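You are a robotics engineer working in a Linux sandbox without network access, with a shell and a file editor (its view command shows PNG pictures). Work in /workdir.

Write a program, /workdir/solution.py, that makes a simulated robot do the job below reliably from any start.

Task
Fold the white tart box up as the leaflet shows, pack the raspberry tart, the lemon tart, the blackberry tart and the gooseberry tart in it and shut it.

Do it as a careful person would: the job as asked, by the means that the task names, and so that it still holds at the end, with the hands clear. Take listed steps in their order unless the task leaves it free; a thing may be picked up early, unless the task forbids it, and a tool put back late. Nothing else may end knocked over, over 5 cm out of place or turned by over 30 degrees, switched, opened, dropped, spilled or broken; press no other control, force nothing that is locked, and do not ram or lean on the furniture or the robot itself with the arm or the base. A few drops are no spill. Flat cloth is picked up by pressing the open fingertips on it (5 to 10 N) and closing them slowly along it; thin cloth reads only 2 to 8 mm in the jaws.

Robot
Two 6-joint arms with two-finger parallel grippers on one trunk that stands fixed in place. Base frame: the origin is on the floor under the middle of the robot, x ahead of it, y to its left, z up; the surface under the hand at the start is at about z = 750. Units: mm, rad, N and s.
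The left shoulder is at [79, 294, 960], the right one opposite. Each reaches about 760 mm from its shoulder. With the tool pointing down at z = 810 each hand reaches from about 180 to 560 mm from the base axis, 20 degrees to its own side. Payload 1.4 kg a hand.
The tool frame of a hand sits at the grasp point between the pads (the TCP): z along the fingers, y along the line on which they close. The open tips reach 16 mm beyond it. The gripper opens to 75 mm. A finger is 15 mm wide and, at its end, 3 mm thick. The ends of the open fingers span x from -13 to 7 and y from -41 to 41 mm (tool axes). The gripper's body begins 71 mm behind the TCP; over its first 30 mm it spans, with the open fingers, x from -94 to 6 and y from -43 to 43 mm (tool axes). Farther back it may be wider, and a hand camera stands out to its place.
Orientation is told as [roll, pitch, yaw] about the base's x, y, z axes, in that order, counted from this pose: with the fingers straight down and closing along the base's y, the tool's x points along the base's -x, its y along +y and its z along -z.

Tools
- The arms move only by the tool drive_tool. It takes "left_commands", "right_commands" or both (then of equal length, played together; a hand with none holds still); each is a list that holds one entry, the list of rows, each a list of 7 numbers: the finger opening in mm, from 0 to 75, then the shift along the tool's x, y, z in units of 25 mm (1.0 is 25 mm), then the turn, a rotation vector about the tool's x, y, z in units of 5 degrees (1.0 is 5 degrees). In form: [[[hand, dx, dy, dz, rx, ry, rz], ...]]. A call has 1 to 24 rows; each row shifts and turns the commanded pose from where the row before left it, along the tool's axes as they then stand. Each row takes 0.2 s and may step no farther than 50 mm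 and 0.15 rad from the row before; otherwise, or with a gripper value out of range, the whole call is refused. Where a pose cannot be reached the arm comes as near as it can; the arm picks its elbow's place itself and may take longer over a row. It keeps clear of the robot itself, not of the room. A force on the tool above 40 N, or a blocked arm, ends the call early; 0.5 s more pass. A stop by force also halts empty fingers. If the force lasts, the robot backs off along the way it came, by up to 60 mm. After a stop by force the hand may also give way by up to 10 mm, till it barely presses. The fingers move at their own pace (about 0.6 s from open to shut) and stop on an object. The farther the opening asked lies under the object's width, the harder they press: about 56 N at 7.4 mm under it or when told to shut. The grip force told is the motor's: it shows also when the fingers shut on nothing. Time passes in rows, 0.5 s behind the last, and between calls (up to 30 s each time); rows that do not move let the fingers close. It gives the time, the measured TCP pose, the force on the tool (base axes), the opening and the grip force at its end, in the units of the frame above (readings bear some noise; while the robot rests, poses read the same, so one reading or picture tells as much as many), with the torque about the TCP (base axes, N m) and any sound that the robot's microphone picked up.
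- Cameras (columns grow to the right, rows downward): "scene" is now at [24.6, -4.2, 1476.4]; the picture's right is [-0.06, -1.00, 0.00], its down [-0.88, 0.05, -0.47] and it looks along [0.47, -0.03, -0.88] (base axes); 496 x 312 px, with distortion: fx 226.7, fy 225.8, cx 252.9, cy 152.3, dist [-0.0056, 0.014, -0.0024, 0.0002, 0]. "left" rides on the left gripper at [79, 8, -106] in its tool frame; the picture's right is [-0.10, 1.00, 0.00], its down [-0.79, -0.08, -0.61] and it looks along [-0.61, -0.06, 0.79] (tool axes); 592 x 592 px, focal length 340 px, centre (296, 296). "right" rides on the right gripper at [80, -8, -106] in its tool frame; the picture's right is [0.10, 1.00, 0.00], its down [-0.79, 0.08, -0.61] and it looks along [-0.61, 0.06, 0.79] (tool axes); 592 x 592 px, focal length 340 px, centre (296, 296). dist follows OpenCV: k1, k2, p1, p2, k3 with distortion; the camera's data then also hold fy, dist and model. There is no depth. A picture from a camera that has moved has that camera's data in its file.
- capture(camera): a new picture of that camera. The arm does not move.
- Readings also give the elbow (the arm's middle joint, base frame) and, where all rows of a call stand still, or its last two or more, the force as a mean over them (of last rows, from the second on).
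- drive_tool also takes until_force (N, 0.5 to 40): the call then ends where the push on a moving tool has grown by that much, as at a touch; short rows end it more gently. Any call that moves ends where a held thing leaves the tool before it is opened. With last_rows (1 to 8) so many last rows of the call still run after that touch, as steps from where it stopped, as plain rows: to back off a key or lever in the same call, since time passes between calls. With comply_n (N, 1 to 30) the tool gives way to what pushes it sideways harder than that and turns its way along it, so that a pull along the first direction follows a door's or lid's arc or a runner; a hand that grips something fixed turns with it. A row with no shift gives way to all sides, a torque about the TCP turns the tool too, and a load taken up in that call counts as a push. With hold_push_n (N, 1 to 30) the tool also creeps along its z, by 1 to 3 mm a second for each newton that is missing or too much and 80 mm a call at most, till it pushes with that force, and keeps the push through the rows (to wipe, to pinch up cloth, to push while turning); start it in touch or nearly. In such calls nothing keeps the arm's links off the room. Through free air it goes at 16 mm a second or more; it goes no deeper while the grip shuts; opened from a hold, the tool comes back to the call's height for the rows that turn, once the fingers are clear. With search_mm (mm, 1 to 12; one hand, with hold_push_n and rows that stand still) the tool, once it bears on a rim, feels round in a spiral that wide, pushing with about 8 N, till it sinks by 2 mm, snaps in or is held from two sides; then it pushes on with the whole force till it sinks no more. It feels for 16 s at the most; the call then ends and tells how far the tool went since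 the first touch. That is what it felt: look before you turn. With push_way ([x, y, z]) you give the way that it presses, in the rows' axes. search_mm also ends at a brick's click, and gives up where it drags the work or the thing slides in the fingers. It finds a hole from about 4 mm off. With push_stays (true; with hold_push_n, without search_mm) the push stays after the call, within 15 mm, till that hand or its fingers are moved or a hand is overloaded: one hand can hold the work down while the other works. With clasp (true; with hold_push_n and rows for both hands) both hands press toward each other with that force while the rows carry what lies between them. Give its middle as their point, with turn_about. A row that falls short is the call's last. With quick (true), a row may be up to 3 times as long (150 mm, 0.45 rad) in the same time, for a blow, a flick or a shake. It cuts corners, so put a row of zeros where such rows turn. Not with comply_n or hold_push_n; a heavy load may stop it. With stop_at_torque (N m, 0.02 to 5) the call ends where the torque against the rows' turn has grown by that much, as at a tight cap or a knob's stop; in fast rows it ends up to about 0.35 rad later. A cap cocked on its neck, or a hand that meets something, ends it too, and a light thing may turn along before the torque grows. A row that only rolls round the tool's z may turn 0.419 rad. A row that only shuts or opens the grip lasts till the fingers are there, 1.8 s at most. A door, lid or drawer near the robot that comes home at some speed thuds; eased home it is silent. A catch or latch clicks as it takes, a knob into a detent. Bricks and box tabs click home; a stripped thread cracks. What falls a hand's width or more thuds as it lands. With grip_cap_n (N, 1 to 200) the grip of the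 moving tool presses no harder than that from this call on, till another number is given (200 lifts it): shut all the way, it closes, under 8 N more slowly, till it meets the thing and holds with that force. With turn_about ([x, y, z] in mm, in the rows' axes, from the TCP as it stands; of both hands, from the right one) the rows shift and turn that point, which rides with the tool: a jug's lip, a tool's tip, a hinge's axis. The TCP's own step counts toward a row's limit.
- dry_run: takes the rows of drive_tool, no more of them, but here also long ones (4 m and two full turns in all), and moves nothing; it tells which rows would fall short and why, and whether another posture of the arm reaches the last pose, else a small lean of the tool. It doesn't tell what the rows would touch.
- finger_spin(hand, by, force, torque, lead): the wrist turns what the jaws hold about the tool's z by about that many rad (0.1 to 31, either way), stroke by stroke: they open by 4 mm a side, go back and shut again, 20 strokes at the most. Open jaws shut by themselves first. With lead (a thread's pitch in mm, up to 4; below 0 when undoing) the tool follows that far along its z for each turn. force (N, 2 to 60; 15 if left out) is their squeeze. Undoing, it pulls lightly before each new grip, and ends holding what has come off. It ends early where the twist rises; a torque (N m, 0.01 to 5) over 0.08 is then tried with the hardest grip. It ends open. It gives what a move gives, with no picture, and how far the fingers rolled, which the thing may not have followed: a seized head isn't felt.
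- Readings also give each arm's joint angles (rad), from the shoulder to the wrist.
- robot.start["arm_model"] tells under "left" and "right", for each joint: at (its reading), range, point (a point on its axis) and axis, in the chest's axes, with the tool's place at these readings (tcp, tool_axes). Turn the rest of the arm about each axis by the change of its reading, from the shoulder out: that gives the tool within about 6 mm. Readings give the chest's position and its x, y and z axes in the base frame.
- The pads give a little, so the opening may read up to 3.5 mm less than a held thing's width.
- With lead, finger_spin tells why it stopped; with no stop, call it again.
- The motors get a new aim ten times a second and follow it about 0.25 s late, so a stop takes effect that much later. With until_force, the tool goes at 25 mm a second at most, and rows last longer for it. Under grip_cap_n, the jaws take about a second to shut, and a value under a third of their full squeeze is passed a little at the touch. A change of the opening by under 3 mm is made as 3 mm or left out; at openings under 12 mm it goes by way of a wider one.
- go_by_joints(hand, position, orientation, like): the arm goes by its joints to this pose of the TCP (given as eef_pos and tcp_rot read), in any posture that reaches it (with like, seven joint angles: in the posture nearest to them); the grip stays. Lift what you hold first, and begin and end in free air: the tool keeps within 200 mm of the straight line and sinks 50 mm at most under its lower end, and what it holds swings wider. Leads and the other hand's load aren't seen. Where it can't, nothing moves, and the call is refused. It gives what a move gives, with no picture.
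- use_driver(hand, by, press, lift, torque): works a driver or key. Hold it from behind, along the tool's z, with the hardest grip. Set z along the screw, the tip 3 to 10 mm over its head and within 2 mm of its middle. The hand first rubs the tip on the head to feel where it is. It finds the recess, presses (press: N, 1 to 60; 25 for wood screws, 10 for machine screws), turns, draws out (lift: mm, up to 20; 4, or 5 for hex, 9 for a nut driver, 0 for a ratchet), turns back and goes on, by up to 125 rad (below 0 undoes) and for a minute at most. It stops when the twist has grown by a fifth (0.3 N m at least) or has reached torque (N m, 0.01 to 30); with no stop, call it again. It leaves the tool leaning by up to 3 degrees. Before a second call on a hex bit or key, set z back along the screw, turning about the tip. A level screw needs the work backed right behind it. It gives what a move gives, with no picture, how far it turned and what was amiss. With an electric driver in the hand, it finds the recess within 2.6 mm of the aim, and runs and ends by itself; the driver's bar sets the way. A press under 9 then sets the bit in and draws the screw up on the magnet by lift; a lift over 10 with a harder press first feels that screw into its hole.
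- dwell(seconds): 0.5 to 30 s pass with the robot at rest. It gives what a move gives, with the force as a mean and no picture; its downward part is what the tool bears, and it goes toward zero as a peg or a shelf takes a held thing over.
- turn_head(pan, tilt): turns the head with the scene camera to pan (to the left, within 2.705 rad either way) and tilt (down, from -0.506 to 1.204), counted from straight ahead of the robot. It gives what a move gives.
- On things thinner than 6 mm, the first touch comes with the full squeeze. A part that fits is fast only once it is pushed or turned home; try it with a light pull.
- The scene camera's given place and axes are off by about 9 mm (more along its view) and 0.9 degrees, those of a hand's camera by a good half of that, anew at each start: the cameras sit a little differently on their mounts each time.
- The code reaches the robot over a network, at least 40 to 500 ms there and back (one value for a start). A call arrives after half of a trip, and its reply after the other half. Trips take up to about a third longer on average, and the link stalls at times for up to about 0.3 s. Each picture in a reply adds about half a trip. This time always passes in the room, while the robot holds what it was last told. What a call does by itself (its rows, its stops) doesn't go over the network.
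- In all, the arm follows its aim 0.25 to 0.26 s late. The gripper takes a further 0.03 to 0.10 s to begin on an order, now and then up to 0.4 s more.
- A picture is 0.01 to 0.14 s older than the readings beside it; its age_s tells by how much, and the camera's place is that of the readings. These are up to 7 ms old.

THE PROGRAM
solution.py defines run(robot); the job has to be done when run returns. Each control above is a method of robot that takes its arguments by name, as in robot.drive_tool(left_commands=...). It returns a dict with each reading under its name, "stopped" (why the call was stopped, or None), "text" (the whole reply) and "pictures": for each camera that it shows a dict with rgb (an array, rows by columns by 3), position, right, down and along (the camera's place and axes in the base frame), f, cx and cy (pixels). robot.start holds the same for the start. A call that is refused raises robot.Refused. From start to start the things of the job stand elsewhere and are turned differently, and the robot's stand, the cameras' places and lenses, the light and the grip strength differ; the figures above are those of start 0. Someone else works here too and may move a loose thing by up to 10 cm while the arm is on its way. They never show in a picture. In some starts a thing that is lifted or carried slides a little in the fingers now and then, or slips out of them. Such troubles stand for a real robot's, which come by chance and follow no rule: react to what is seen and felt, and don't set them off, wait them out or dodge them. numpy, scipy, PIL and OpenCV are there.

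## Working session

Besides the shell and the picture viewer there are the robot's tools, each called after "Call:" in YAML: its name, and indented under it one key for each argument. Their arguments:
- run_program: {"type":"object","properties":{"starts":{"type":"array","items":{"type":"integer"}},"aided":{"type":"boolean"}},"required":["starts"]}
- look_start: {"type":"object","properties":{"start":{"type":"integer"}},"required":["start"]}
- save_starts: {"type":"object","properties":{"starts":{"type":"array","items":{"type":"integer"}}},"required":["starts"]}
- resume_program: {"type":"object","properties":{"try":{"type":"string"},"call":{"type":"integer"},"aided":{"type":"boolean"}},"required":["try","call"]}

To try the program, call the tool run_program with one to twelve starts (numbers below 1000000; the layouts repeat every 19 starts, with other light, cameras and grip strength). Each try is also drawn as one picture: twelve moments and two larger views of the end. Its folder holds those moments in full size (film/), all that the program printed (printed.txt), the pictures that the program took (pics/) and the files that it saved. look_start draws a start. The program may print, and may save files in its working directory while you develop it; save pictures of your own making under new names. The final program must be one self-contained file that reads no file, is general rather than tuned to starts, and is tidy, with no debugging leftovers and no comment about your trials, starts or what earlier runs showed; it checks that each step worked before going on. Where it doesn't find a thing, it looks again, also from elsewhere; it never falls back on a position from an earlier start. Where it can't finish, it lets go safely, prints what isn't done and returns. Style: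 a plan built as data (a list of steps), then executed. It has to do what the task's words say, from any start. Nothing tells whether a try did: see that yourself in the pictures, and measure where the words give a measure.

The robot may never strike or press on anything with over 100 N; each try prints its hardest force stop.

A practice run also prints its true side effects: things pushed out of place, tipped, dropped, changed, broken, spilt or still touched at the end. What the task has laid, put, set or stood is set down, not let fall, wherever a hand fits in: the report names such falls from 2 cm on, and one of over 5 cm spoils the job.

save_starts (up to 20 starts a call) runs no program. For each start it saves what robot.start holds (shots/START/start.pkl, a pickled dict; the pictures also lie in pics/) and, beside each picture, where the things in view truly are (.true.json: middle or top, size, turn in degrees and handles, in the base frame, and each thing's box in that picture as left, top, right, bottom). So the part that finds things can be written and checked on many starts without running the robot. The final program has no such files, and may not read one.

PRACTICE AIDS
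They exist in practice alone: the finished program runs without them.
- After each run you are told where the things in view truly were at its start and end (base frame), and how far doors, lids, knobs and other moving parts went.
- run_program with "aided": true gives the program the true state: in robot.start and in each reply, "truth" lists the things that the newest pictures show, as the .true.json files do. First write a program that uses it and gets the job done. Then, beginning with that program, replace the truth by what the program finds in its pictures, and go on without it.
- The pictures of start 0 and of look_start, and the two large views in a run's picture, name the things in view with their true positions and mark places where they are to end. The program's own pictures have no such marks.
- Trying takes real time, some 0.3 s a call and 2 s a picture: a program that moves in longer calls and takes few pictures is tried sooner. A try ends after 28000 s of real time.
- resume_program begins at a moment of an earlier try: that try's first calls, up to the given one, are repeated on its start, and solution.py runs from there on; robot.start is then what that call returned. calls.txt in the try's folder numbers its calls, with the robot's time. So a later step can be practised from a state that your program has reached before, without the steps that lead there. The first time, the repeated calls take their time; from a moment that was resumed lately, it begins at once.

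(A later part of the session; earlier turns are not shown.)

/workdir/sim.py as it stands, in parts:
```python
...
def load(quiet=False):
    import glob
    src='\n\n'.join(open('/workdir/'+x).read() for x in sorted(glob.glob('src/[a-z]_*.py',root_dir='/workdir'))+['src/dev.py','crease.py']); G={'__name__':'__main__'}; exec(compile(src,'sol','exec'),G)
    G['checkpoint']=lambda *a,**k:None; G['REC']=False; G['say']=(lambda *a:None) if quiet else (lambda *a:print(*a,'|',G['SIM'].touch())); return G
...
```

```bash
cd /workdir && sed -n 356,711p crease.py
```

```text
    c=Crease('',[0,0],[0,1],1,False,lean); w=(9.8+s*np.sin(np.radians(d)))/np.cos(np.radians(d)); R=about(EX,d)
    return Pose(np.array([x,93.1,51])+R@np.array([0,-w/2,-s]),R@c.R,jaws,[0,-bias,-F])
def hem_point(g,wt,iw,r,off):
    h2=np.array([0,91.6,1.5])+48.9*dirv(g)+6.8*dirv(g+wt); T=g+wt+iw
    return h2+r*dirv(T)+off*dirv(T-90)
def over_path(g0,lean,x=0,bias=4,r=33,z=22):
    c=Crease('',[0,0],[0,1],1,False,lean); P=[]; B=np.array([x,93.1,z])
    for g,wt,iw,rr,F,w in ((g0-10,0,0,22,0,0),(g0+8,1,1,24,1,0),(68,3,3,28,2,24),(90,6,5,r,2,56),(90,32,10,r,3,62),(90,52,12,r,3,62)):
        U=hem_point(g,wt,iw,rr,3.5)+EX*x; P.append(Pose(U+dirv(-50)*w/2,about(EX,-50)@c.R,w,dirv(g+wt+iw+90)*F))
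    for wt,iw,down in ((72,12,4),(85,18,5),(88,40,5),(88,62,4),(85,80,3),(88,91,2)):
        T=90+wt+iw; U=hem_point(90,wt,iw,r,1.5)+EX*x; e=B-U; psi=np.degrees(np.arctan2(-e[2],e[1]))
        if psi<0: psi=0; e[2]=0
        P.append(Pose(U+e/2,about(EX,-psi)@c.R,np.linalg.norm(e),[0,-bias*min(1,.3+(T-172)/50),-down]))
    return P
def insist(rig,h,p,**k):
    for _ in range(3):
        if rig.go(h,p,**k) or 'left the tool' not in rig.reply['stopped']: return
def hem_pose(c,x,g,wt,iw,r,psi,w,push):
    U=hem_point(g,wt,iw,r,3.5 if w==0 else 2)+EX*x
    return Pose(U+dirv(-psi)*w/2,about(EX,-psi)@c.R,w,push)
def soften_path(g0,lean,x=0):
    c=Crease('',[0,0],[0,1],1,False,lean); P=[]
    for g,wt,iw,r,F,psi in ((g0-10,0,0,22,0,50),(g0+8,1,1,24,1,50),(68,3,3,28,2,50),(90,6,5,30,2,50),(90,32,10,30,2,45),(88,58,12,28,2,40)):
        P.append(hem_pose(c,x,g,wt,iw,r,psi,0,dirv(g+wt+iw+90)*F))
    for g,wt,iw,F in ((80,80,10,4),(65,95,7,5),(50,106,4,6),(38,114,2,6)):
        P.append(hem_pose(c,x,g,wt,iw,26,35,0,[0,.5,-F]))
    return P
def rpin(rig,others,N=12):
    o=[]; Q=[]; q=None
    for p in others: q=first_joints(rig,'left',p) if q is None else rig.joints_for('left',p,q); Q.append(q)
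    for yaw in range(0,360,45):
        for l in (0,15,30):
            p=Pose([0,-45,3],about(EX,l)@attitude(yaw),0); m,q=margin(rig,'right',[p.but(shift=EZ*90),p])
            if q is None: continue
            g=min(gap_between(rig.arms['right'].balls(q,0),rig.arms['left'].balls(k,P.width))-28 for k,P in zip(Q,others))
            o.append((min(m,g,30)-abs(l)/5,round(m),round(g),yaw,l,p))
    o=max(o,key=lambda x:x[0]); say('rpin',o[1:-1]); p=o[-1]; travel(rig,'right',p.but(shift=EZ*70)); pin(rig,'right',p.tip,p.rotation,N,0)
def close_path(lean,x=0,r=32,z=20):
    c=Crease('',[0,0],[0,1],1,False,lean); P=[]
    for g,wt,iw,F,psi,w in ((38,58,2,0,35,30),(60,70,3,1,35,40),(78,80,5,2,30,55),(86,90,10,4,25,60),(88,90,30,5,20,60),(90,90,55,5,10,50),(90,90,75,5,0,36),(90,90,90,5,-3,26)):
        P.append(hem_pose(c,x,g,wt,iw,r,psi,w,dirv(g+wt+iw+90)*F-EZ*F*.3*(iw>40)))
    return P
def piece_table():
    T=[]
    for name,panel in PANELS.items():
        for piece in panel[3]:
            a=np.array(piece,float); e=np.roll(a,-1,0)-a; n=np.c_[e[:,1],-e[:,0]]/np.linalg.norm(e,axis=1)[:,None]
            n*=np.sign(((a-a.mean(0))*n).sum(1))[:,None]; T.append((name,n,(a*n).sum(1)))
    return T
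PIECES=piece_table()
def card_gap(shape,p,skip=(),who=False):
    b=hand_balls(p.width+3); c=(b[:,:3]-TIP)@p.rotation.T+p.tip; o=[((c[:,2]-b[:,3]).min(),'table')]
    for name,n,d in PIECES:
        if name in skip: continue
        R,s=shape.places[name]; l=(c-s)@R; out=np.maximum((l[:,:2]@n.T-d).max(1),0)
        o.append(((np.hypot(out,np.maximum(np.abs(l[:,2]-1.5)-1.5,0))-b[:,3]).min(),name))
    return min(o) if who else min(o)[0]
class Grip:
    def __init__(s,panel,along,depth,lean,flip):
        _,p,u,_=PANELS[panel]; s.panel=panel; u=np.r_[u,0.]; a=np.cross(u,EZ); s.args=(along,depth,lean,flip)
        s.tip=np.r_[p,1.5]+a*along+u*depth; z=-(u*np.cos(np.radians(lean))+a*np.sin(np.radians(lean))); y=EZ*(-1 if flip else 1); s.R=np.c_[np.cross(y,z),y,z]
    def on(s,shape,w=0,back=0):
        R=shape.places[s.panel][0]; return Pose(shape.point(s.panel,s.tip-s.R[:,2]*back),R@s.R,w)
def rate(rig,h,g,shapes,other=None):
    P=[g.on(shapes[0],40,60)]+[g.on(s) for s in shapes]+[g.on(shapes[-1],30,50)]
    c=min(card_gap(s,p,(g.panel,),True) for s,p in zip([shapes[0]]+shapes+[shapes[-1]],P))
    if c[0]<-12: return -99,c
    return margin(rig,h,P,other)[0],c
def tip_box(rig,h,sx,sy,top,N=6):
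    k='near side' if sx<0 else 'far side'; H=np.array([0,91.6*sy,1.5]); o=[]
    for al in (-40,0,40):
        for lam in (-40,-20,0,20,40):
            for f in (0,1):
                g=Grip(k,al,26,lam,f); p=g.on(rig.shape.but({k:90}))
                P=[Pose(H+about(EX,-t*sy)@(p.tip-H),about(EX,-t*sy)@p.rotation,0,-EZ*N*min(1,.4+t/25)) for t in np.linspace(0,top,int(top/5)+1)]
                c=min(card_gap(rig.shape,p.but(width=40),(k,)),card_gap(Shape({}),P[-1]))
                if c>3: m=margin(rig,h,[g.on(rig.shape,50,55)]+P[::3]+P[-1:])[0]; o.append((min(m,30,3*c)-abs(lam)/20-abs(al)/40,round(m),round(c),g.args,g,P))
    *x,g,P=max(o,key=lambda x:x[0]); say('tip',x[1:])
    take(rig,h,g); rig.go(h,P[0],spin=3); rig.go(h,*P,spin=4,speed=10); hold(rig,h,8); rig.go(h,*P[::-1],spin=5,speed=15); return g
def take(rig,h,g,shape=None,w=50,back=55,z=110):
    shape=shape or rig.shape
    travel(rig,h,g.on(shape,w,back),z); sight(rig,h,reach=15,swing=5); rig.go(h,g.on(shape,w),speed=10); rig.go(h,g.on(shape,14),g.on(shape,0),rest=3,grip_cap_n=200)
def leave(rig,h,g,w=40,back=55):
    s=rig.shape; rig.go(h,g.on(s),g.on(s,14),g.on(s,w),g.on(s,w),g.on(s,w,back),speed=15)
def fold_options(rig,panel,alongs,As,t0,top,leans,skip=()):
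    o=[]; S=rig.shape; A0=S.angles['back wall']
    for al in alongs:
      for lam in leans:
        for f in (0,1):
          for A in As:
            g=Grip(panel,al,26,lam,f)
            shapes=[S.but({panel:t0})]+[S.but({'back wall':A,panel:t}) for t in (80,120,top)]+[S.but({'back wall':min(A,50),panel:.64*(top-12)})]
            P=[g.on(shapes[0],50,45)]+[g.on(s) for s in shapes]+[g.on(shapes[-1],30,40)]
            c=min(card_gap(s,p,(g.panel,),True) for s,p in zip([S]+shapes+[shapes[-1]],P))
            if c[0]>-6 or (c[1] in skip and c[0]>-12): o.append((min(c[0],0),A,g,P))
    return o
def choose(rig,h,o,other=None):
    r=[(min(m,25)+c,round(m),round(c),A,g.args,g) for c,A,g,P in o for m in [margin(rig,h,P,other)[0]]]; return max(r,key=lambda x:x[0])
BULK=np.array([(79,0,-112,21),(-78,-28,-80,17),(-78,28,-80,17),(-10,-28,-80,17),(-10,28,-80,17),(-44,0,-112,31),(-44,0,-166,42),(1,0,12,4)],float)
def comfort(arm,boxes,paths):
    """boxes (B,3), paths K lists of n poses -> (B,K)"""
    tips=np.array([[p.tip for p in P] for P in paths]); rots=np.array([[p.rotation for p in P] for P in paths]); o=[]
    for b in boxes:
        f=Frame(*b); R=f.rotation@rots; pos=f.world(tips)-R@TIP
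        q,wrist=arm.chain.postures(pos,R); room=np.degrees(arm.chain.room(q-arm.errors[:6]))*2
        x,y,z=np.moveaxis(pos[...,None]+R@BULK[:,:3].T,-2,0)
        gap=np.minimum(np.hypot(np.maximum(x-146,0),np.maximum(z-835,0)),np.hypot(np.maximum(np.hypot(x-60,np.abs(y)-300)-40,0),np.maximum(z-990,0)))-BULK[:,3]
        o.append(np.minimum(room,gap.min(-1)-30).min(-1))
    return np.array(o)
def fold_options(rig,panel,alongs,As,t0,top,leans,skip=(),depth=26):
    o=[]; S=rig.shape; A0=S.angles['back wall']; end=.64*(top-12)
    for al in alongs:
      for lam in leans:
        for f in (0,1):
          g=Grip(panel,al,depth,lam,f)
          for A in As:
            shapes=[S.but({panel:t0})]+[S.but({'back wall':a,panel:t}) for a,t in (((A0+A)/2,(t0+top)/2-15),(A,top-35),(A,top))]+[S.but({'back wall':A0,panel:end})]
            P=[g.on(shapes[0],50,40)]+[g.on(s) for s in shapes]+[g.on(shapes[-1],30,40)]
            c=min(card_gap(s,p,(g.panel,),True) for s,p in zip([S]+shapes+[shapes[-1]],P))
            if c[0]>-4 or (c[1] in skip and c[0]>-12): o.append((min(c[0],0),A,g,P))
    return o
def tip_box(rig,h,sy,top,places,N=6):
    H=np.array([0,91.6*sy,1.5]); o=[]
    for k in ('near side','far side'):
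      for al in (-45,-20,0,20,45):
        for lam in range(-50,51,10):
            for f in (0,1):
                g=Grip(k,al,26,lam,f); p=g.on(rig.shape.but({k:90}))
                P=[Pose(H+about(EX,-t*sy)@(p.tip-H),about(EX,-t*sy)@p.rotation,0,-EZ*N*min(1,.4+t/25)) for t in np.linspace(0,top,int(top/5)+1)]
                c=min(card_gap(rig.shape,p.but(width=40),(k,)),card_gap(Shape({}),P[-1]))
                if c>4: o.append((g,P))
    B=[(x,y,np.radians(t)) for x,y,t in places]
    m=np.minimum(comfort(rig.arms[h],B,[P[::3]+P[-1:] for g,P in o]),comfort(rig.arms[h],[rig.box.values],[[g.on(rig.shape,50,55),P[0]] for g,P in o]))
    i,j=np.unravel_index(m.argmax(),m.shape); g,P=o[j]; say('tip',round(m.max()),places[i],g.panel,g.args)
    take(rig,h,g); carry(rig,h,*places[i]); rig.go(h,P[0],spin=3); rig.go(h,*P[:9],spin=4,speed=10); rig.go(h,*P[9:],spin=4,speed=10); hold(rig,h,8); rig.go(h,*P[::-1],spin=5,speed=15); return g
def flap_options(rig,panel,hand0s,top,As):
    depth=18 if top<130 else 25
    S=rig.shape; A0=S.angles['back wall']; end=.64*(top-12); o=[]; s={'near wing':-1,'far wing':1,'flap':0}[panel]
    for al in ([s*a for a in (-30,-5,20,40)] if s else (-45,0,45)):
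      for lam in range(-70,71,14):
        for f in (0,1):
          g=Grip(panel,al,depth,lam,f)
          for h0 in hand0s:
            first=S.but({panel:h0}); a=[g.on(first,70,45),g.on(first,70)]
            c0=min(card_gap(S,p) for p in a)
            if c0<0: continue
            for A in As:
                shapes=[first]+[S.but({'back wall':b,panel:t}) for b,t in (((A0+A)/2,(h0+top)/2),(A,top))]+[S.but({panel:max(end,h0)})]
                P=[g.on(s) for s in shapes]+[g.on(shapes[-1],30,45)]
                c=min(card_gap(s,p,(g.panel,)) for s,p in zip(shapes+[shapes[-1]],P))
                if c>-3: o.append((min(c,0)*3+min(c0-3,0)-abs(A-A0)/6-(h0-S.angles[panel])/8-abs(lam)/25,(h0,A,round(c0),round(c)),g,a+P))
    return o
def fold_flap(rig,h,panel,hand0s,top,As=(35,50,65)):
    o=flap_options(rig,panel,hand0s,top,As); m=comfort(rig.arms[h],[rig.box.values],[x[-1] for x in o])[0]
    i=(np.minimum(m,25)+np.array([x[0] for x in o])).argmax(); _,(h0,A,*c),g,P=o[i]; say('fold',panel,round(m[i]),h0,A,c,g.args,len(o))
    S=rig.shape; A0=S.angles['back wall']; end=.64*(top-12)
    travel(rig,h,P[0],230); sight(rig,h,reach=15,swing=5); rig.go(h,P[1],speed=10); rig.go(h,P[1].but(width=40),P[1].but(width=14),P[2],rest=3,grip_cap_n=200)
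    rig.go(h,*[g.on(S.but({'back wall':A0+(A-A0)*s,panel:h0+(top-h0)*s})) for s in np.linspace(0,1,int((top-h0)/5))],speed=15); hold(rig,h,8)
    rig.go(h,*[g.on(S.but({'back wall':A+(A0-A)*s,panel:top+(max(end,h0)-top)*s})) for s in np.linspace(0,1,9)],speed=15)
    rig.go(h,P[-2].but(width=14),P[-2].but(width=30),P[-2].but(width=30),P[-1],speed=15)
    A=angles(rig.reply); rig.shape=S.but({MINE[k]:v for k,v in A.items() if k in ('BW','LID','NW','FWg','FL')})
def shift_box(rig,h,x,y,th):
    o=[]
    for k in ('near side','far side'):
      for al in (-20,20,45):
        for lam in range(-40,41,20):
            for f in (0,1):
                g=Grip(k,al,26,lam,f); P=[g.on(rig.shape,50,55),g.on(rig.shape,50)]
                if min(card_gap(rig.shape,p) for p in P)>4: o.append((g,P))
    m=np.minimum(comfort(rig.arms[h],[rig.box.values,(x,y,np.radians(th))],[P for g,P in o]).min(0),30)-[abs(g.args[2])/10 for g,P in o]; g=o[m.argmax()][0]; say('shift',round(m.max()),g.panel,g.args)
    take(rig,h,g); carry(rig,h,x,y,th); leave(rig,h,g); sight(rig,h,reach=15,swing=5)
def balls_gap(shape,c,r,skip=()):
    """c (...,n,3) in box frame"""
    o=c[...,2]-r
    for name,n,d in PIECES:
        if name in skip: continue
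        R,s=shape.places[name]; l=(c-s)@R; out=np.maximum((l[...,:2]@n.T-d).max(-1),0)
        o=np.minimum(o,np.hypot(out,np.maximum(np.abs(l[...,2]-1.5)-1.5,0))-r)
    return o.min(-1)
def posture(rig,h,p):
    arm=rig.arms[h]; R=rig.box.rotation@p.rotation; q=arm.chain.postures(rig.box.world(p.tip)-R@TIP,R)[0]
    q=rig.joints_for(h,p,q-arm.errors[:6]); return q if q is not None and arm.chain.room(q)>.05 else None
def travel(rig,h,p,z=None):
    arm=rig.arms[h]; g=rig.goals[h].but(push=(0,0,0)); other=rig.arms[[x for x in HANDS if x!=h][0]]; ob=other.balls(other.q,40); w=max(g.width,p.width)
    qb=posture(rig,h,p)
    if qb is None: raise Trouble('no reach')
    def ups(p,q):
        o=[[]]
        for back,up in ((0,40),(40,0),(0,90),(50,50),(90,0)):
            k=posture(rig,h,p.but(shift=EZ*up-p.rotation[:,2]*back))
            if k is not None: o.append([k])
        return o
    def legs(Q): return np.concatenate([np.linspace(a,b,int(np.abs((b-a)*[1,1,1,.5,.5,.3]).max()/.06)+2)[1:] for a,b in zip(Q,Q[1:])])
    def gap(Q):
        L=legs(Q); B=np.array([arm.balls(q,w) for q in L]); c=balls_gap(rig.shape,rig.box.local(B[...,:3]),B[...,3])
        n=len(L); ease=np.maximum(0,20-6*np.minimum(np.arange(n),np.arange(n)[::-1]))
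        return min((c+ease).min(),min(gap_between(b,ob) for b in B[::2])-15,min(arm.body_gap(q,w) for q in L[::2])-15)
    cands=[[arm.q]+a+m+b+[qb] for a in ups(g,arm.q) for b in ups(p,qb) for k in (0,.2,.4) for m in [[((a or [arm.q])[0]+(b or [qb])[0])/2-k*np.array([0,.8,.3,-1.1,0,0])] if k else []] if not m or arm.chain.room(m[0])>.06]
    cands.sort(key=lambda Q:len(legs(Q))); best=(-1e9,None)
    for Q in cands:
        c=gap(Q)
        if c>best[0]: best=(c,Q)
        if c>18: break
    if best[0]<15: say('travel gap',round(best[0]))
    L=legs(best[1]); P=[]
    for i,q in enumerate(L[:-1]):
        pos,R=arm.true_pose(q); P.append(Pose(rig.box.local(pos+R@TIP),rig.box.rotation.T@R,g.width if i<2 else p.width))
    rig.go(h,*P,p,spin=8,speed=40)
reach_to=travel
_sight=sight
def sight(rig,h,*a,**k):
    if rig.shape.angles['back wall']<10: return _sight(rig,h,*a,**k)
    if 'pictures' in rig.robot.start:
        keep(rig,h,rig.look(h)); rig.look('scene'); r=rig.reply; rig.reply={**r,'truth':rig.robot.last['truth']}
    from_truth(rig); rig.shape=rig.shape.but({MINE[k]:v for k,v in angles(rig.reply).items() if k in ('BW','LID','NW','FWg','FL')})
    if 'pictures' in rig.robot.start: rig.set_box(Frame(*(rig.box.values+[3,0,0])))
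def flap_options(rig,panel,hand0s,top,As):
    depth=18 if top<130 else 25
    S=rig.shape; A0=S.angles['back wall']; end=.64*(top-12); o=[]; s={'near wing':-1,'far wing':1,'flap':0}[panel]
    for al in ([s*a for a in (-30,-5,20,40)] if s else (-45,0,45)):
      for lam in range(-60,61,12):
        for f in (0,1):
          g=Grip(panel,al,depth,lam,f)
          for h0 in hand0s:
            first=S.but({panel:h0}); a=[g.on(first,72,55),g.on(first,72)]
            c0=min(card_gap(S,p) for p in a+[a[0].toward(a[1],.6)])
            if c0<3: continue
            for A in As:
                shapes=[first]+[S.but({'back wall':b,panel:t}) for b,t in (((A0+A)/2,(h0+top)/2),(A,top))]+[S.but({panel:max(end,h0)})]
                P=[g.on(s) for s in shapes]+[g.on(shapes[-1],30,45)]
                c=min(card_gap(s,p,(g.panel,)) for s,p in zip(shapes+[shapes[-1]],P))
                if c>-3: o.append((min(c,0)*3+min(c0-12,0)*1.5-abs(A-A0)/6-(h0-S.angles[panel])/8-abs(lam)/25,(h0,A,round(c0),round(c)),g,a+P))
    return o
def lid_path(S,r,yaw,psis,side,x=0):
    A0=S.angles['back wall']; P=[]; C=[]
    for (b,l),psi in zip(((A0-8,0),(A0+10,3),(65,8),(90,14),(90,35),(90,55),(90,72),(90,82),(90,90)),np.interp([0,.1,.3,.5,.65,.8,.9,.95,1],[0,.5,1],psis)):
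        s=S.but({'back wall':b,'lid':l}); p=Pose(s.point('lid',[x,-140.8-r,-2]),about(EX,psi)@about(EY,-side)@attitude(yaw),0); P.append(p); C.append(s)
    P=[P[0].but(shift=-P[0].rotation[:,2]*50)]+P
    return P,[S]+C
def best_lid_path(rig,h):
    o=[]
    for yaw in range(0,360,45):
        for p0 in (55,65,75):
            for p1 in (20,35,50):
                for p2 in (-10,10,30):
                    for side in (0,25):
                        P,C=lid_path(rig.shape,155,yaw,(p0,p1,p2),side); c=min(card_gap(s,p.but(shift=s.places['lid'][0]@EZ*-4)) for s,p in zip(C,P))
                        if c>-3: o.append((c,(yaw,p0,p1,p2,side),P))
    m=comfort(rig.arms[h],[rig.box.values],[x[-1] for x in o])[0]; i=m.argmax(); say('lid',round(m[i]),o[i][:2],len(o)); return o[i][-1]
def front_grip(rig,h='left'):
    o=[]
    for al in (-50,-30,0):
        for lam in range(-50,1,10):
            for f in (0,1):
                g=Grip('front wall',al,28,lam,f); g.tip[2]=4.9; P=[g.on(rig.shape,40,55),g.on(rig.shape,40)]
                c=min(min(card_gap(rig.shape,p) for p in P),card_gap(rig.shape.but({'back wall':90,'lid':52}),g.on(rig.shape,10),('front wall','inner wall','wall top','near front ear','far front ear')))
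                o.append((c,g,P))
    m=comfort(rig.arms[h],[rig.box.values],[x[-1] for x in o])[0]; i=np.minimum(m,[x[0]*2 for x in o]).argmax(); say('front',round(m[i]),round(o[i][0]),o[i][1].args); return o[i][1]
def socket(S,bw,lid,a,b,lean,flip,x=0,gapA=0,gapB=0,flap=92):
    s=S.but({'back wall':bw,'lid':lid,'flap':flap}); A=s.point('lid',[x,-314+a,-gapA]); B=s.point('flap',[x,-314-b,-gapB]); y=B-A; w=np.linalg.norm(y); y/=w
    z=np.cross(y,EX); z=z*np.cos(np.radians(lean))+EX*np.sin(np.radians(lean)); y=y*(-1 if flip else 1)
    return Pose((A+B)/2,np.c_[np.cross(y,z),y,z],w),s
def fork(S,bw,lid,a,slant,lean,flip,x=0,gap=0,w=66):
    s=S.but({'back wall':bw,'lid':lid}); A=s.point('lid',[x,-314+a,-gap]); y=about(EX,slant)@s.places['lid'][0][:,2]
    z=np.cross(y,EX); z=z*np.cos(np.radians(lean))+EX*np.sin(np.radians(lean)); Y=y*(-1 if flip else 1)
    return Pose(A+y*w/2,np.c_[np.cross(Y,z),Y,z],w),s
def shut_path(S,lean,flip,x):
    A0=S.angles['back wall']; k=(lean,flip,x)
    L=[fork(S,A0,0,-25,0,*k,10,72),fork(S,A0,0,35,0,*k,10,72),fork(S,50,2,35,8,*k),fork(S,70,5,32,20,*k),socket(S,84,8,26,24,*k,0,10),socket(S,86,12,26,24,*k,0,-5),
       socket(S,86,30,26,24,*k,0,-5),socket(S,88,50,26,24,*k,0,-3),socket(S,90,66,26,24,*k,0,-6),socket(S,90,76,26,22,*k,0,-9),socket(S,90,82,26,18,*k,0,-6)]
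    return [p for p,s in L],[s for p,s in L]
def best_shut(rig,h):
    o=[(l,f,x) for l in (0,20,40) for f in (0,1) for x in (-30,0)]; P=[shut_path(rig.shape,*k)[0] for k in o]
    m=comfort(rig.arms[h],[rig.box.values],P)[0]; i=(np.minimum(m,25)-[k[0]/10+abs(k[2])/10 for k in o]).argmax(); say('shut',round(m[i]),o[i]); return P[i]
def peek(rig):
    if 'pictures' in rig.robot.start: rig.look('scene'); rig.reply={**rig.reply,'truth':rig.robot.last['truth']}; rig.after([])
def holders(S,top=28):
    o=[]; closed=S.but({'back wall':90,'lid':top})
    for k,als,lams in (('near side',(25,40,55),range(-50,51,10)),('far side',(-25,-40,-55),range(-50,51,10)),('front wall',(-45,-20,0),range(-50,51,10))):
      for al in als:
        for lam in lams:
            for f in (0,1):
                g=Grip(k,al,28,lam,f); w=0
                if k=='front wall': g.tip[2]=4.9; w=8
                P=[g.on(S,30+w,60),g.on(S,30+w)]
                c=min(min(card_gap(S,p) for p in P),card_gap(closed,g.on(S,30+w),(k,'inner wall','wall top','near front ear','far front ear')))
                if c>1: o.append((c,g,P))
    return o
def lid_paths(S):
    o=[]
    for yaw in range(0,360,45):
        for p0 in (60,70):
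            for p1 in (30,45):
                for p2 in (10,30):
                    for side in (0,25):
                        P,C=lid_path(S,150,yaw,(p0,p1,p2),side); c=min(card_gap(s,p.but(shift=s.places['lid'][0]@EZ*-4)) for s,p in zip(C,P))
                        if c>-4: o.append((c,(yaw,p0,p1,p2,side),P))
    return o
def arms_gap(rig,pl,pr):
    ql,qr=posture(rig,'left',pl),posture(rig,'right',pr)
    return -99 if ql is None or qr is None else gap_between(rig.arms['left'].balls(ql,pl.width),rig.arms['right'].balls(qr,pr.width))
def shut_path(S,lean,flip,x):
    A0=S.angles['back wall']; k=(lean,flip,x)
    L=[fork(S,A0,0,-25,0,*k,10,72),fork(S,A0,0,35,0,*k,10,72),fork(S,52,2,30,12,*k,0,72),fork(S,78,5,16,35,*k,0,72),fork(S,78,5,16,35,*k,0,40),
       fork(S,78,5,35,25,*k,0,36),fork(S,78,5,48,12,*k,0,28),fork(S,78,5,48,4,*k,0,14),
       fork(S,78,5,45,10,*k,0,72),fork(S,90,12,30,40,*k,0,72),fork(S,92,28,30,58,*k,0,64),
       fork(S,94,45,30,68,*k,0,60),fork(S,96,60,30,75,*k,0,60),fork(S,96,70,30,80,*k,0,60),fork(S,94,78,30,85,*k,0,60),fork(S,92,86,30,88,*k,0,60)]
    return [p for p,s in L],[s for p,s in L]
def best_shut(rig,h):
    H=holders(rig.shape); a=comfort(rig.arms['left'],[rig.box.values],[x[-1] for x in H])[0]
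    o=[(l,f,x) for l in (0,20,40) for f in (0,1) for x in (-30,0,30)]; P=[shut_path(rig.shape,*k)[0] for k in o]; m=comfort(rig.arms[h],[rig.box.values],P)[0]
    r=max((min(a[i],m[j],arms_gap(rig,H[i][-1][1],P[j][10])-28,25)+min(H[i][0],10)-o[j][0]/10-abs(o[j][2])/10,i,j) for i in range(len(H)) if H[i][1].panel!='front wall' and a[i]>20 for j in np.argsort(-m)[:8])
    _,i,j=r; say('shut',round(r[0]),round(m[j]),o[j],H[i][1].panel,H[i][1].args); return H[i][1],P[j]
def lid_path(S,yaw,psis,side,x=0):
    A0=S.angles['back wall']; P=[]; C=[]
    for (b,l,r),psi in zip(((A0-8,0,152),(A0+10,3,160),(65,8,160),(90,12,152),(91,30,135),(91,48,120),(91,62,122),(91,72,128),(90,80,134),(90,86,138),(90,90,140)),np.interp([0,.1,.3,.5,.6,.7,.8,.85,.9,.95,1],[0,.5,1],psis)):
        s=S.but({'back wall':b,'lid':l}); p=Pose(s.point('lid',[x,-140.8-r,-2]),about(EX,psi)@about(EY,-side)@attitude(yaw),0); P.append(p); C.append(s)
    P=[P[0].but(shift=-P[0].rotation[:,2]*50)]+P
    return P,[S]+C
def lid_paths(S):
    o=[]
    for yaw in range(0,360,45):
        for p0 in (50,60,70):
            for p1 in (30,45):
                for p2 in (10,30):
                    for side in (0,25,40):
                        P,C=lid_path(S,yaw,(p0,p1,p2),side); c=min(card_gap(s,p.but(shift=s.places['lid'][0]@EZ*-4)) for s,p in zip(C,P))
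                        if c>-4: o.append((c,(yaw,p0,p1,p2,side),P))
    return o
def backstops():
    o=[]
    for yaw,w in ((0,0),(180,0),(90,50),(270,50)):
        for psi in (35,45,55):
            for side in (-20,0,20):
                p=Pose([0,96,34],about(EX,-psi)@about(EY,-side)@attitude(yaw),w)
                if floor_gap(p)>8: o.append(((yaw,psi,side),[p.but(shift=[0,15,30]),p]))
    return o
def best_shut(rig,h):
    H=backstops(); a=comfort(rig.arms['left'],[rig.box.values],[x[-1] for x in H])[0]
    L=lid_paths(rig.shape); m=comfort(rig.arms[h],[rig.box.values],[x[-1] for x in L])[0]
    r=max((min(a[i],m[j],arms_gap(rig,H[i][-1][1],L[j][-1][-1])-28,25)-abs(H[i][0][2])/20,i,j) for i in range(len(H)) if a[i]>10 for j in np.argsort(-m)[:10])
    _,i,j=r; say('shut',round(r[0]),round(m[j]),L[j][1],H[i][0]); return H[i][1],L[j][-1]
def tucker(y,z,psi,side,yaw,w=45):
    R=about(EX,-psi)@about(EY,-side)@attitude(yaw); u=about(EX,-psi)@EY
    return Pose(np.array([0,y,z])-u*w/2,R,w)
TUCK=((95,150),(95,77),(75,77),(77,58),(102,58),(102,32))
def pick(rig,h,o,other=None):
    m=comfort(rig.arms[h],[rig.box.values],[x[-1] for x in o])[0]; s=np.minimum(m,25)-[x[0] for x in o]; i=s.argmax(); say('pick',round(m[i]),o[i][:-1]); return o[i]
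def rear_stop(rig):
    o=[]
    for yaw,w in ((0,0),(180,0),(90,50),(270,50)):
        for psi in (25,35,45):
            for side in (-20,0,20):
                p=Pose([0,-97,38],about(EX,psi)@about(EY,-side)@attitude(yaw),w)
                if floor_gap(p)>8 and card_gap(rig.shape,p.but(shift=-EY*6))>0: o.append((abs(side)/5+(w==0)*8,(yaw,psi,side),[p.but(shift=[0,-25,30]),p.but(shift=[0,-10,0]),p]))
    return pick(rig,'right',o)[-1]
```

```bash
cd /workdir && ls runs | tail -40 | tr '\n' ' '; ls runs/082_start14 | grep -v '^ck_' | head -20; ls runs/052_start14 | grep -v '^ck_\|^see_'; tail -22 exp.py; cat hem.py; cat tartpics.py; cat src/a_base.py | sed -n 1,20p
```

```text
043_start14 044_start14 045_start14 046_start14 047_start14 048_start14 049_start14 050_start14 051_start14 052_start14 053_start14 054_start14 055_start14 056_start14 057_start14 058_start14 059_start14 060_start14 061_start14 062_start14 063_start14 064_start14 065_start14 066_start14 067_start14 068_start14 069_start14 070_start14 071_start14 072_start14 073_start14 074_start14 075_start14 076_start14 077_start14 078_start14 079_start14 080_start14 081_start14 082_start14 calls.txt
film
film.png
log.txt
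pics
printed.txt
rec.pkl
solution.py
calls.txt
film
film.png
log.txt
pics
printed.txt
rec.pkl
solution.py
    R=about(EX,-psi)@about(EY,-side)@attitude(yaw); u=about(EX,-psi)@EY
    return Pose(np.array([0,y,z])-u*w/2,R,w)
TUCK=((95,150),(95,77),(75,77),(77,58),(102,58),(102,32))
def pick(rig,h,o,other=None):
    m=comfort(rig.arms[h],[rig.box.values],[x[-1] for x in o])[0]; s=np.minimum(m,25)-[x[0] for x in o]; i=s.argmax(); say('pick',round(m[i]),o[i][:-1]); return o[i]
def rear_stop(rig):
    o=[]
    for yaw,w in ((0,0),(180,0),(90,50),(270,50)):
        for psi in (25,35,45):
            for side in (-20,0,20):
                p=Pose([0,-97,38],about(EX,psi)@about(EY,-side)@attitude(yaw),w)
                if floor_gap(p)>8 and card_gap(rig.shape,p.but(shift=-EY*6))>0: o.append((abs(side)/5+(w==0)*8,(yaw,psi,side),[p.but(shift=[0,-25,30]),p.but(shift=[0,-10,0]),p]))
    return pick(rig,'right',o)[-1]
def run(robot):
    rig,_=restore(robot); h='right'
    from_truth(rig); rig.set_box(Frame(*(rig.box.values+[3,0,0]))); setang(rig,BW=87,FL=91,NW=88,FWg=90,LID=85)
    l='left'; g=rig.goals[l]; p=Pose([0,62,95],g.rotation,0)
    rig.go(l,g.but(shift=EZ*30),p)
    for z in (65,58,52): rig.go(l,p.but(tip=[0,62,z]),speed=5,rest=2); peek(rig)
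    rig.go(l,p.but(tip=[0,62,52],push=[0,0,-10]),rest=3); hold(rig,l,10); peek(rig)
    rig.go(l,p.but(tip=[0,62,52]),p.but(tip=[0,62,65]),speed=5); rig.go(l,p.but(tip=[0,90,130])); peek(rig)
    for i in range(3): hold(rig,l,30); peek(rig)
import pickle,sys,glob,numpy as np
exec(open('q.py').read())
f=open(sorted(glob.glob('runs/*/rec.pkl'))[-1],'rb')
while True:
    try: e=pickle.load(f)
    except EOFError: break
    A=angles(e['r']); r=e['r']
    if 'IW' in A and 'FW' in A and 'WT' in A:
        g,w,i=A['FW'],A['WT'],A['IW']; p=hem_point(g,w,i,49.8,0); h2=hem_point(g,w,i,0,0)
        print(e['n'],g,w,i,'T',round(g+w+i,1),'tab',p[1:].round(2).tolist(),'h2',h2[1:].round(2).tolist(),'w',r['left_width'],'G',r['left_gripper_force'],np.round(r['left_contact_force']).tolist(),r['stopped'] or '',[l for l in r['text'].split('\n') if 'click' in l or 'sound' in l])
import pickle,json,cv2,numpy as np,glob
exec(open('src/a_base.py').read()); exec(open('src/b_abox.py').read()); exec(open('src/b_vision.py').read())
tiles=[]
for s in range(19):
    st=pickle.load(open(f'shots/{s}/start.pkl','rb')); row=[]
    T=sum([json.load(open(f'shots/{s}/pics/000_{cam}.true.json'))['things'] for cam in ('scene','left','right')],[])
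    t=[x for x in T if 'sheet' in x['name']]; c=np.array(t[0]['centre']) if t else np.array([400,200,755])
    print(s,st['head pan, tilt'],[(x['centre'],x['size'],x['yaw']) for x in T if 'leaflet' in x['name']][:1])
    for cam in ('scene','left'):
        v=View(st['pictures'][cam])
        g=np.stack(np.meshgrid(np.arange(110,-110,-2.),np.arange(110,-110,-2.),indexing='ij'),-1); P=np.dstack([g+c[:2],np.full(g.shape[:2],771)])
        px=v.project(P).astype(np.float32); row.append(cv2.remap(np.ascontiguousarray(v.rgb[...,::-1]),px[...,0],px[...,1],cv2.INTER_LINEAR))
    tiles.append(np.vstack(row))
tiles.append(tiles[0]*0)
cv2.imwrite('v/a.png',np.vstack([np.hstack(tiles[:10]),np.hstack(tiles[10:])]))
import cv2
import numpy as np
from scipy.linalg import block_diag
from scipy.ndimage import map_coordinates
from scipy.optimize import least_squares
from scipy.spatial.transform import Rotation

HANDS = ("left", "right")
TABLE = 750.0
CARD = 3.0
DOWN = np.diag([-1.0, 1.0, -1.0])
TIP = np.array([1.0, 0.0, 16.0])
EX, EY, EZ = np.eye(3)


class Trouble(Exception):
    """A step that cannot be finished."""


def turn(vector):
```

```bash
cd /workdir && for n in 050 051 052 066 067 068 069 070 071 072 073 080 081; do echo "--- $n: $(head -1 runs/${n}_start14/log.txt | cut -c1-30)"; awk '/^def run\(robot\)/{f=1} /^RESUME=b/{f=0} f' runs/${n}_start14/solution.py | tail -n +3 | cut -c1-330; done
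```

```text
--- 050: FS margins [6, 27]
    from_truth(rig)
    raise_side(rig,h,1); over(rig,h,1,150,[(385,-230,-10)])
    raise_side(rig,h,-1); over(rig,h,-1,150,[(360,-215,-20),(390,-260,0)])

--- 051: FS margins [1, 27]
    from_truth(rig)
    raise_side(rig,h,1,(385,-230,-10)); over(rig,h,1,150)
    raise_side(rig,h,-1); over(rig,h,-1,150,[(360,-215,-20),(390,-260,0)])

--- 052: #141 l g[0,176,24] e[-7.8,6.3,
    global LEAN
    from_truth(rig); rig.shape=Shape({'near side':85,'far side':88,'near front ear':-13,'near back ear':-13,'far front ear':-16,'far back ear':-16})
    ears(rig); measure(rig,h,'NFe','FFe','NBe','FBe'); move_box(rig,390,-275,5); tilt(rig,h,-1,1,40,20,78); measure(rig,h,'FW')

--- 066: #209 l g[0,198,91] e[-2.8,2.9,
    h='left'; P=soften_path(35,22)
    travel(rig,'left',P[0].but(shift=[0,35,60]),120); rig.look(h); from_truth(rig)
    rig.go('left',P[0].but(shift=[0,30,12]),P[0],speed=8)
    for p in P[1:]: insist(rig,h,p,speed=4,grip_cap_n=200)
    hold(rig,h,7); g=P[-1].but(push=(0,0,0))
    rig.go(h,g,g.but(shift=[0,15,25]),g.but(shift=[0,45,40]),speed=6); sight(rig,'left')

--- 067: rpin (80, 37, 0, 15)
    h='left'; from_truth(rig); P=soften_path(35,22); rpin(rig,P+over_path(35,22))
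    travel(rig,'left',P[0].but(shift=[0,35,60]),120); rig.look(h); from_truth(rig)
    rig.go('left',P[0].but(shift=[0,30,12]),P[0],speed=8)
    for p in P[1:]: insist(rig,h,p,speed=4,grip_cap_n=200)
    hold(rig,h,7); g=P[-1].but(push=(0,0,0))
    rig.go(h,g,g.but(shift=[0,15,25]),g.but(shift=[0,45,40]),speed=6); sight(rig,'left')

--- 068: #223 l g[0,139,62] e[-2.9,2.4,
    h='left'; from_truth(rig); P=close_path(22)
    rig.go(h,P[0].but(shift=[0,10,25]),P[0],speed=8)
    for p in P[1:]: insist(rig,h,p,speed=4,grip_cap_n=200)
    g=P[-1].but(push=(0,0,0)); hold(rig,h,2)
    m=g.but(tip=[0,88,18],width=12); insist(rig,h,m,speed=2); insist(rig,h,m.but(width=0),rest=4); hold(rig,h,2)
    rig.go(h,m.but(width=16),rest=2); rig.go(h,m.but(width=60),rest=2); rig.go(h,rig.goals[h].but(shift=EZ*80),speed=12); sight(rig,'left')

--- 069: #232 l g[0,96,19] e[0.5,-4.0,2
    h='left'; g=rig.goals[h]; r=rig.goals['right']
    for F in (8,11,14,17,20):
        rig.move({h:[g.but(push=[0,F,-4])],'right':[r.but(push=[0,-(F-6)*.6,-13])]},speed=1,rest=4)
    rig.move({h:[g.but(push=[0,0,0],shift=[0,-4,0])],'right':[r]},speed=3,rest=2)
    rig.go(h,g.but(push=[0,0,0],shift=[0,-8,0],width=60),rest=2); rig.go(h,rig.goals[h].but(shift=EZ*80),speed=12); sight(rig,'left')

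--- 070: #234 l g[0,88,18] e[-2.4,2.8,3
    h='left'; m=rig.goals[h]
    for S in (25,15,10,7,5):
        rig.go(h,m,rest=5,grip_cap_n=S)
    rig.go(h,m.but(width=16),rest=2,grip_cap_n=200); rig.go(h,m.but(width=60),rest=2); rig.go(h,rig.goals[h].but(shift=EZ*80),speed=12); sight(rig,'left')

--- 071: #242 l g[0,88,148] e[4.4,-2.9,
    rig.shape=truth_shape(rig); setang(rig,NFe=90,FFe=90,NBe=82,FBe=82,NS=90,FS=90,FW=90,WT=80,IW=100)
    g=rig.goals['left']; rig.go('left',g.but(shift=EZ*50)); park(rig,'left')
    unpin(rig,h,80)
    g=tip_box(rig,h,-1,90,[(x,y,t) for x in (360,380,400,420) for y in (-100,-130,-160,-190) for t in range(-40,11,5)])
    leave(rig,h,g)
    park(rig,h); rig.look('scene')

--- 072: shift 30 near side (-20, 26, 0
    from_truth(rig); setang(rig,BW=35)
    shift_box(rig,h,410,-170,12)
    fold_flap(rig,h,'flap',(0,15,30),105,(20,35))
    if rig.shape.angles['flap']<40: setang(rig,FL=58)
    fold_flap(rig,h,'flap',(60,75,90),155,(15,25,35))
    park(rig,h); rig.look('scene')

--- 073: fold flap 31 60 15 [28, 4] (-4
    from_truth(rig); setang(rig,BW=32,FL=63)
    fold_flap(rig,h,'flap',(60,75,90),155,(15,25,35))
    if rig.shape.angles['flap']<70: setang(rig,FL=88)
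    fold_flap(rig,h,'near wing',(0,15,30,45),105)
    if rig.shape.angles['near wing']<40: setang(rig,NW=58)
    shift_box(rig,h,420,-110,-40)
    fold_flap(rig,h,'near wing',(60,75,90),155)
    fold_flap(rig,h,'far wing',(0,15,30,45),105)
    if rig.shape.angles['far wing']<40: setang(rig,FWg=58)
    fold_flap(rig,h,'far wing',(60,75,90),155)
    park(rig,h); rig.look('scene')

--- 080: shift 30 near side (-20, 26, 0
    from_truth(rig); setang(rig,BW=35)
    shift_box(rig,h,410,-170,12)
    fold_flap(rig,h,'flap',(0,15,30),95,(20,35))
    if rig.shape.angles['flap']<40: setang(rig,FL=53)
    fold_flap(rig,h,'near wing',(0,15,30),105)
    if rig.shape.angles['near wing']<40: setang(rig,NW=58)
    shift_box(rig,h,420,-110,-40)
    fold_flap(rig,h,'near wing',(60,75,90),155)
    if rig.shape.angles['near wing']<70: setang(rig,NW=90)
    fold_flap(rig,h,'far wing',(0,15,30),105,(26,35,50))
    if rig.shape.angles['far wing']<40: setang(rig,FWg=58)
    fold_flap(rig,h,'far wing',(60,75,90),155)
    if rig.shape.angles['far wing']<70: setang(rig,FWg=88)
    shift_box(rig,h,420,-140,0)
    park(rig,h); rig.look('scene')

--- 081: shut 21 25 (315, 70, 45, 30, 4
    from_truth(rig); rig.set_box(Frame(*(rig.box.values+[3,0,0]))); setang(rig,BW=29,FL=53,NW=88,FWg=90,LID=-2)
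    B,P=best_shut(rig,h)
    travel(rig,'left',B[0]); rig.go('left',B[1],speed=6)
    travel(rig,h,P[0]); rig.go(h,P[1],speed=10)
    rig.go(h,*P[2:5],speed=8,spin=4); rig.go(h,*P[5:8],speed=8,spin=4); peek(rig); setang(rig,BW=90,LID=62)
    _,k,T=pick(rig,'left',[(abs(side)/5,(25,side,yaw),[tucker(y,z,25,side,yaw) for y,z in TUCK]) for side in (-30,-15,0,15,30,45) for yaw in (0,180)])
    say([round(arms_gap(rig,p,rig.goals[h])) for p in T])
    rig.go('left',rig.goals['left'].but(shift=[0,45,20])); travel(rig,'left',T[0]); rig.go('left',T[1],speed=8,rest=2); peek(rig); setang(rig,LID=75)
    R=rear_stop(rig); rig.go(h,rig.goals[h].but(shift=[0,-30,30])); travel(rig,h,R[0]); rig.go(h,*R[1:],speed=8); peek(rig)
    for y in (88,81,75): rig.go('left',tucker(y,77,*k).but(push=[0,-3,0]),speed=4,rest=2); peek(rig)
    for p in T[3:]: rig.go('left',p,speed=6,rest=2); peek(rig)
    rig.go('left',T[-1].but(shift=[0,10,70])); rig.go(h,R[0]); peek(rig); hold(rig,h,30); peek(rig)
```

```bash
cd /workdir && python3 - <<'E'
import pickle,json,cv2,numpy as np
names={}
for s in range(19):
    T=sum([json.load(open(f'shots/{s}/pics/000_{cam}.true.json'))['things'] for cam in ('scene','left','right')],[])
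    for t in T: names.setdefault(t['name'],set()).add(s)
    l=[x for x in T if 'leaflet' in x['name']]; sh=[x for x in T if 'sheet' in x['name']]
    print(s,[(x['centre'],x['yaw']) for x in l][:1],[(x['yaw']) for x in sh][:1])
print({k:len(v) for k,v in names.items() if not k.startswith('white tart box ')})
tiles=[pickle.load(open(f'shots/{s}/start.pkl','rb'))['pictures']['scene']['rgb'][...,::-1] for s in (0,3,6,8,10,11,15,17,18)]
cv2.imwrite('v/a.png',np.vstack([np.hstack(tiles[i:i+3]) for i in (0,3,6)]))
E
```

```text
0 [] [-32.0]
1 [] [65.0]
2 [] [87.0]
3 [] [-170.0]
4 [] []
5 [] []
6 [] []
7 [] [66.0]
8 [] [-164.0]
9 [] [88.0]
10 [] [-15.0]
11 [] []
12 [] [96.0]
13 [] [-57.0]
14 [] [-114.0]
15 [] [-29.0]
16 [] []
17 [] [-175.0]
18 [([613.0, -284.0, 883.0], -87.0)] [-16.0]
{'white tart box': 19, 'raspberry tart': 19, 'lemon tart': 19, 'blackberry tart': 19, 'gooseberry tart': 19, 'small baking sheet': 14, 'tart box leaflet': 1}
```

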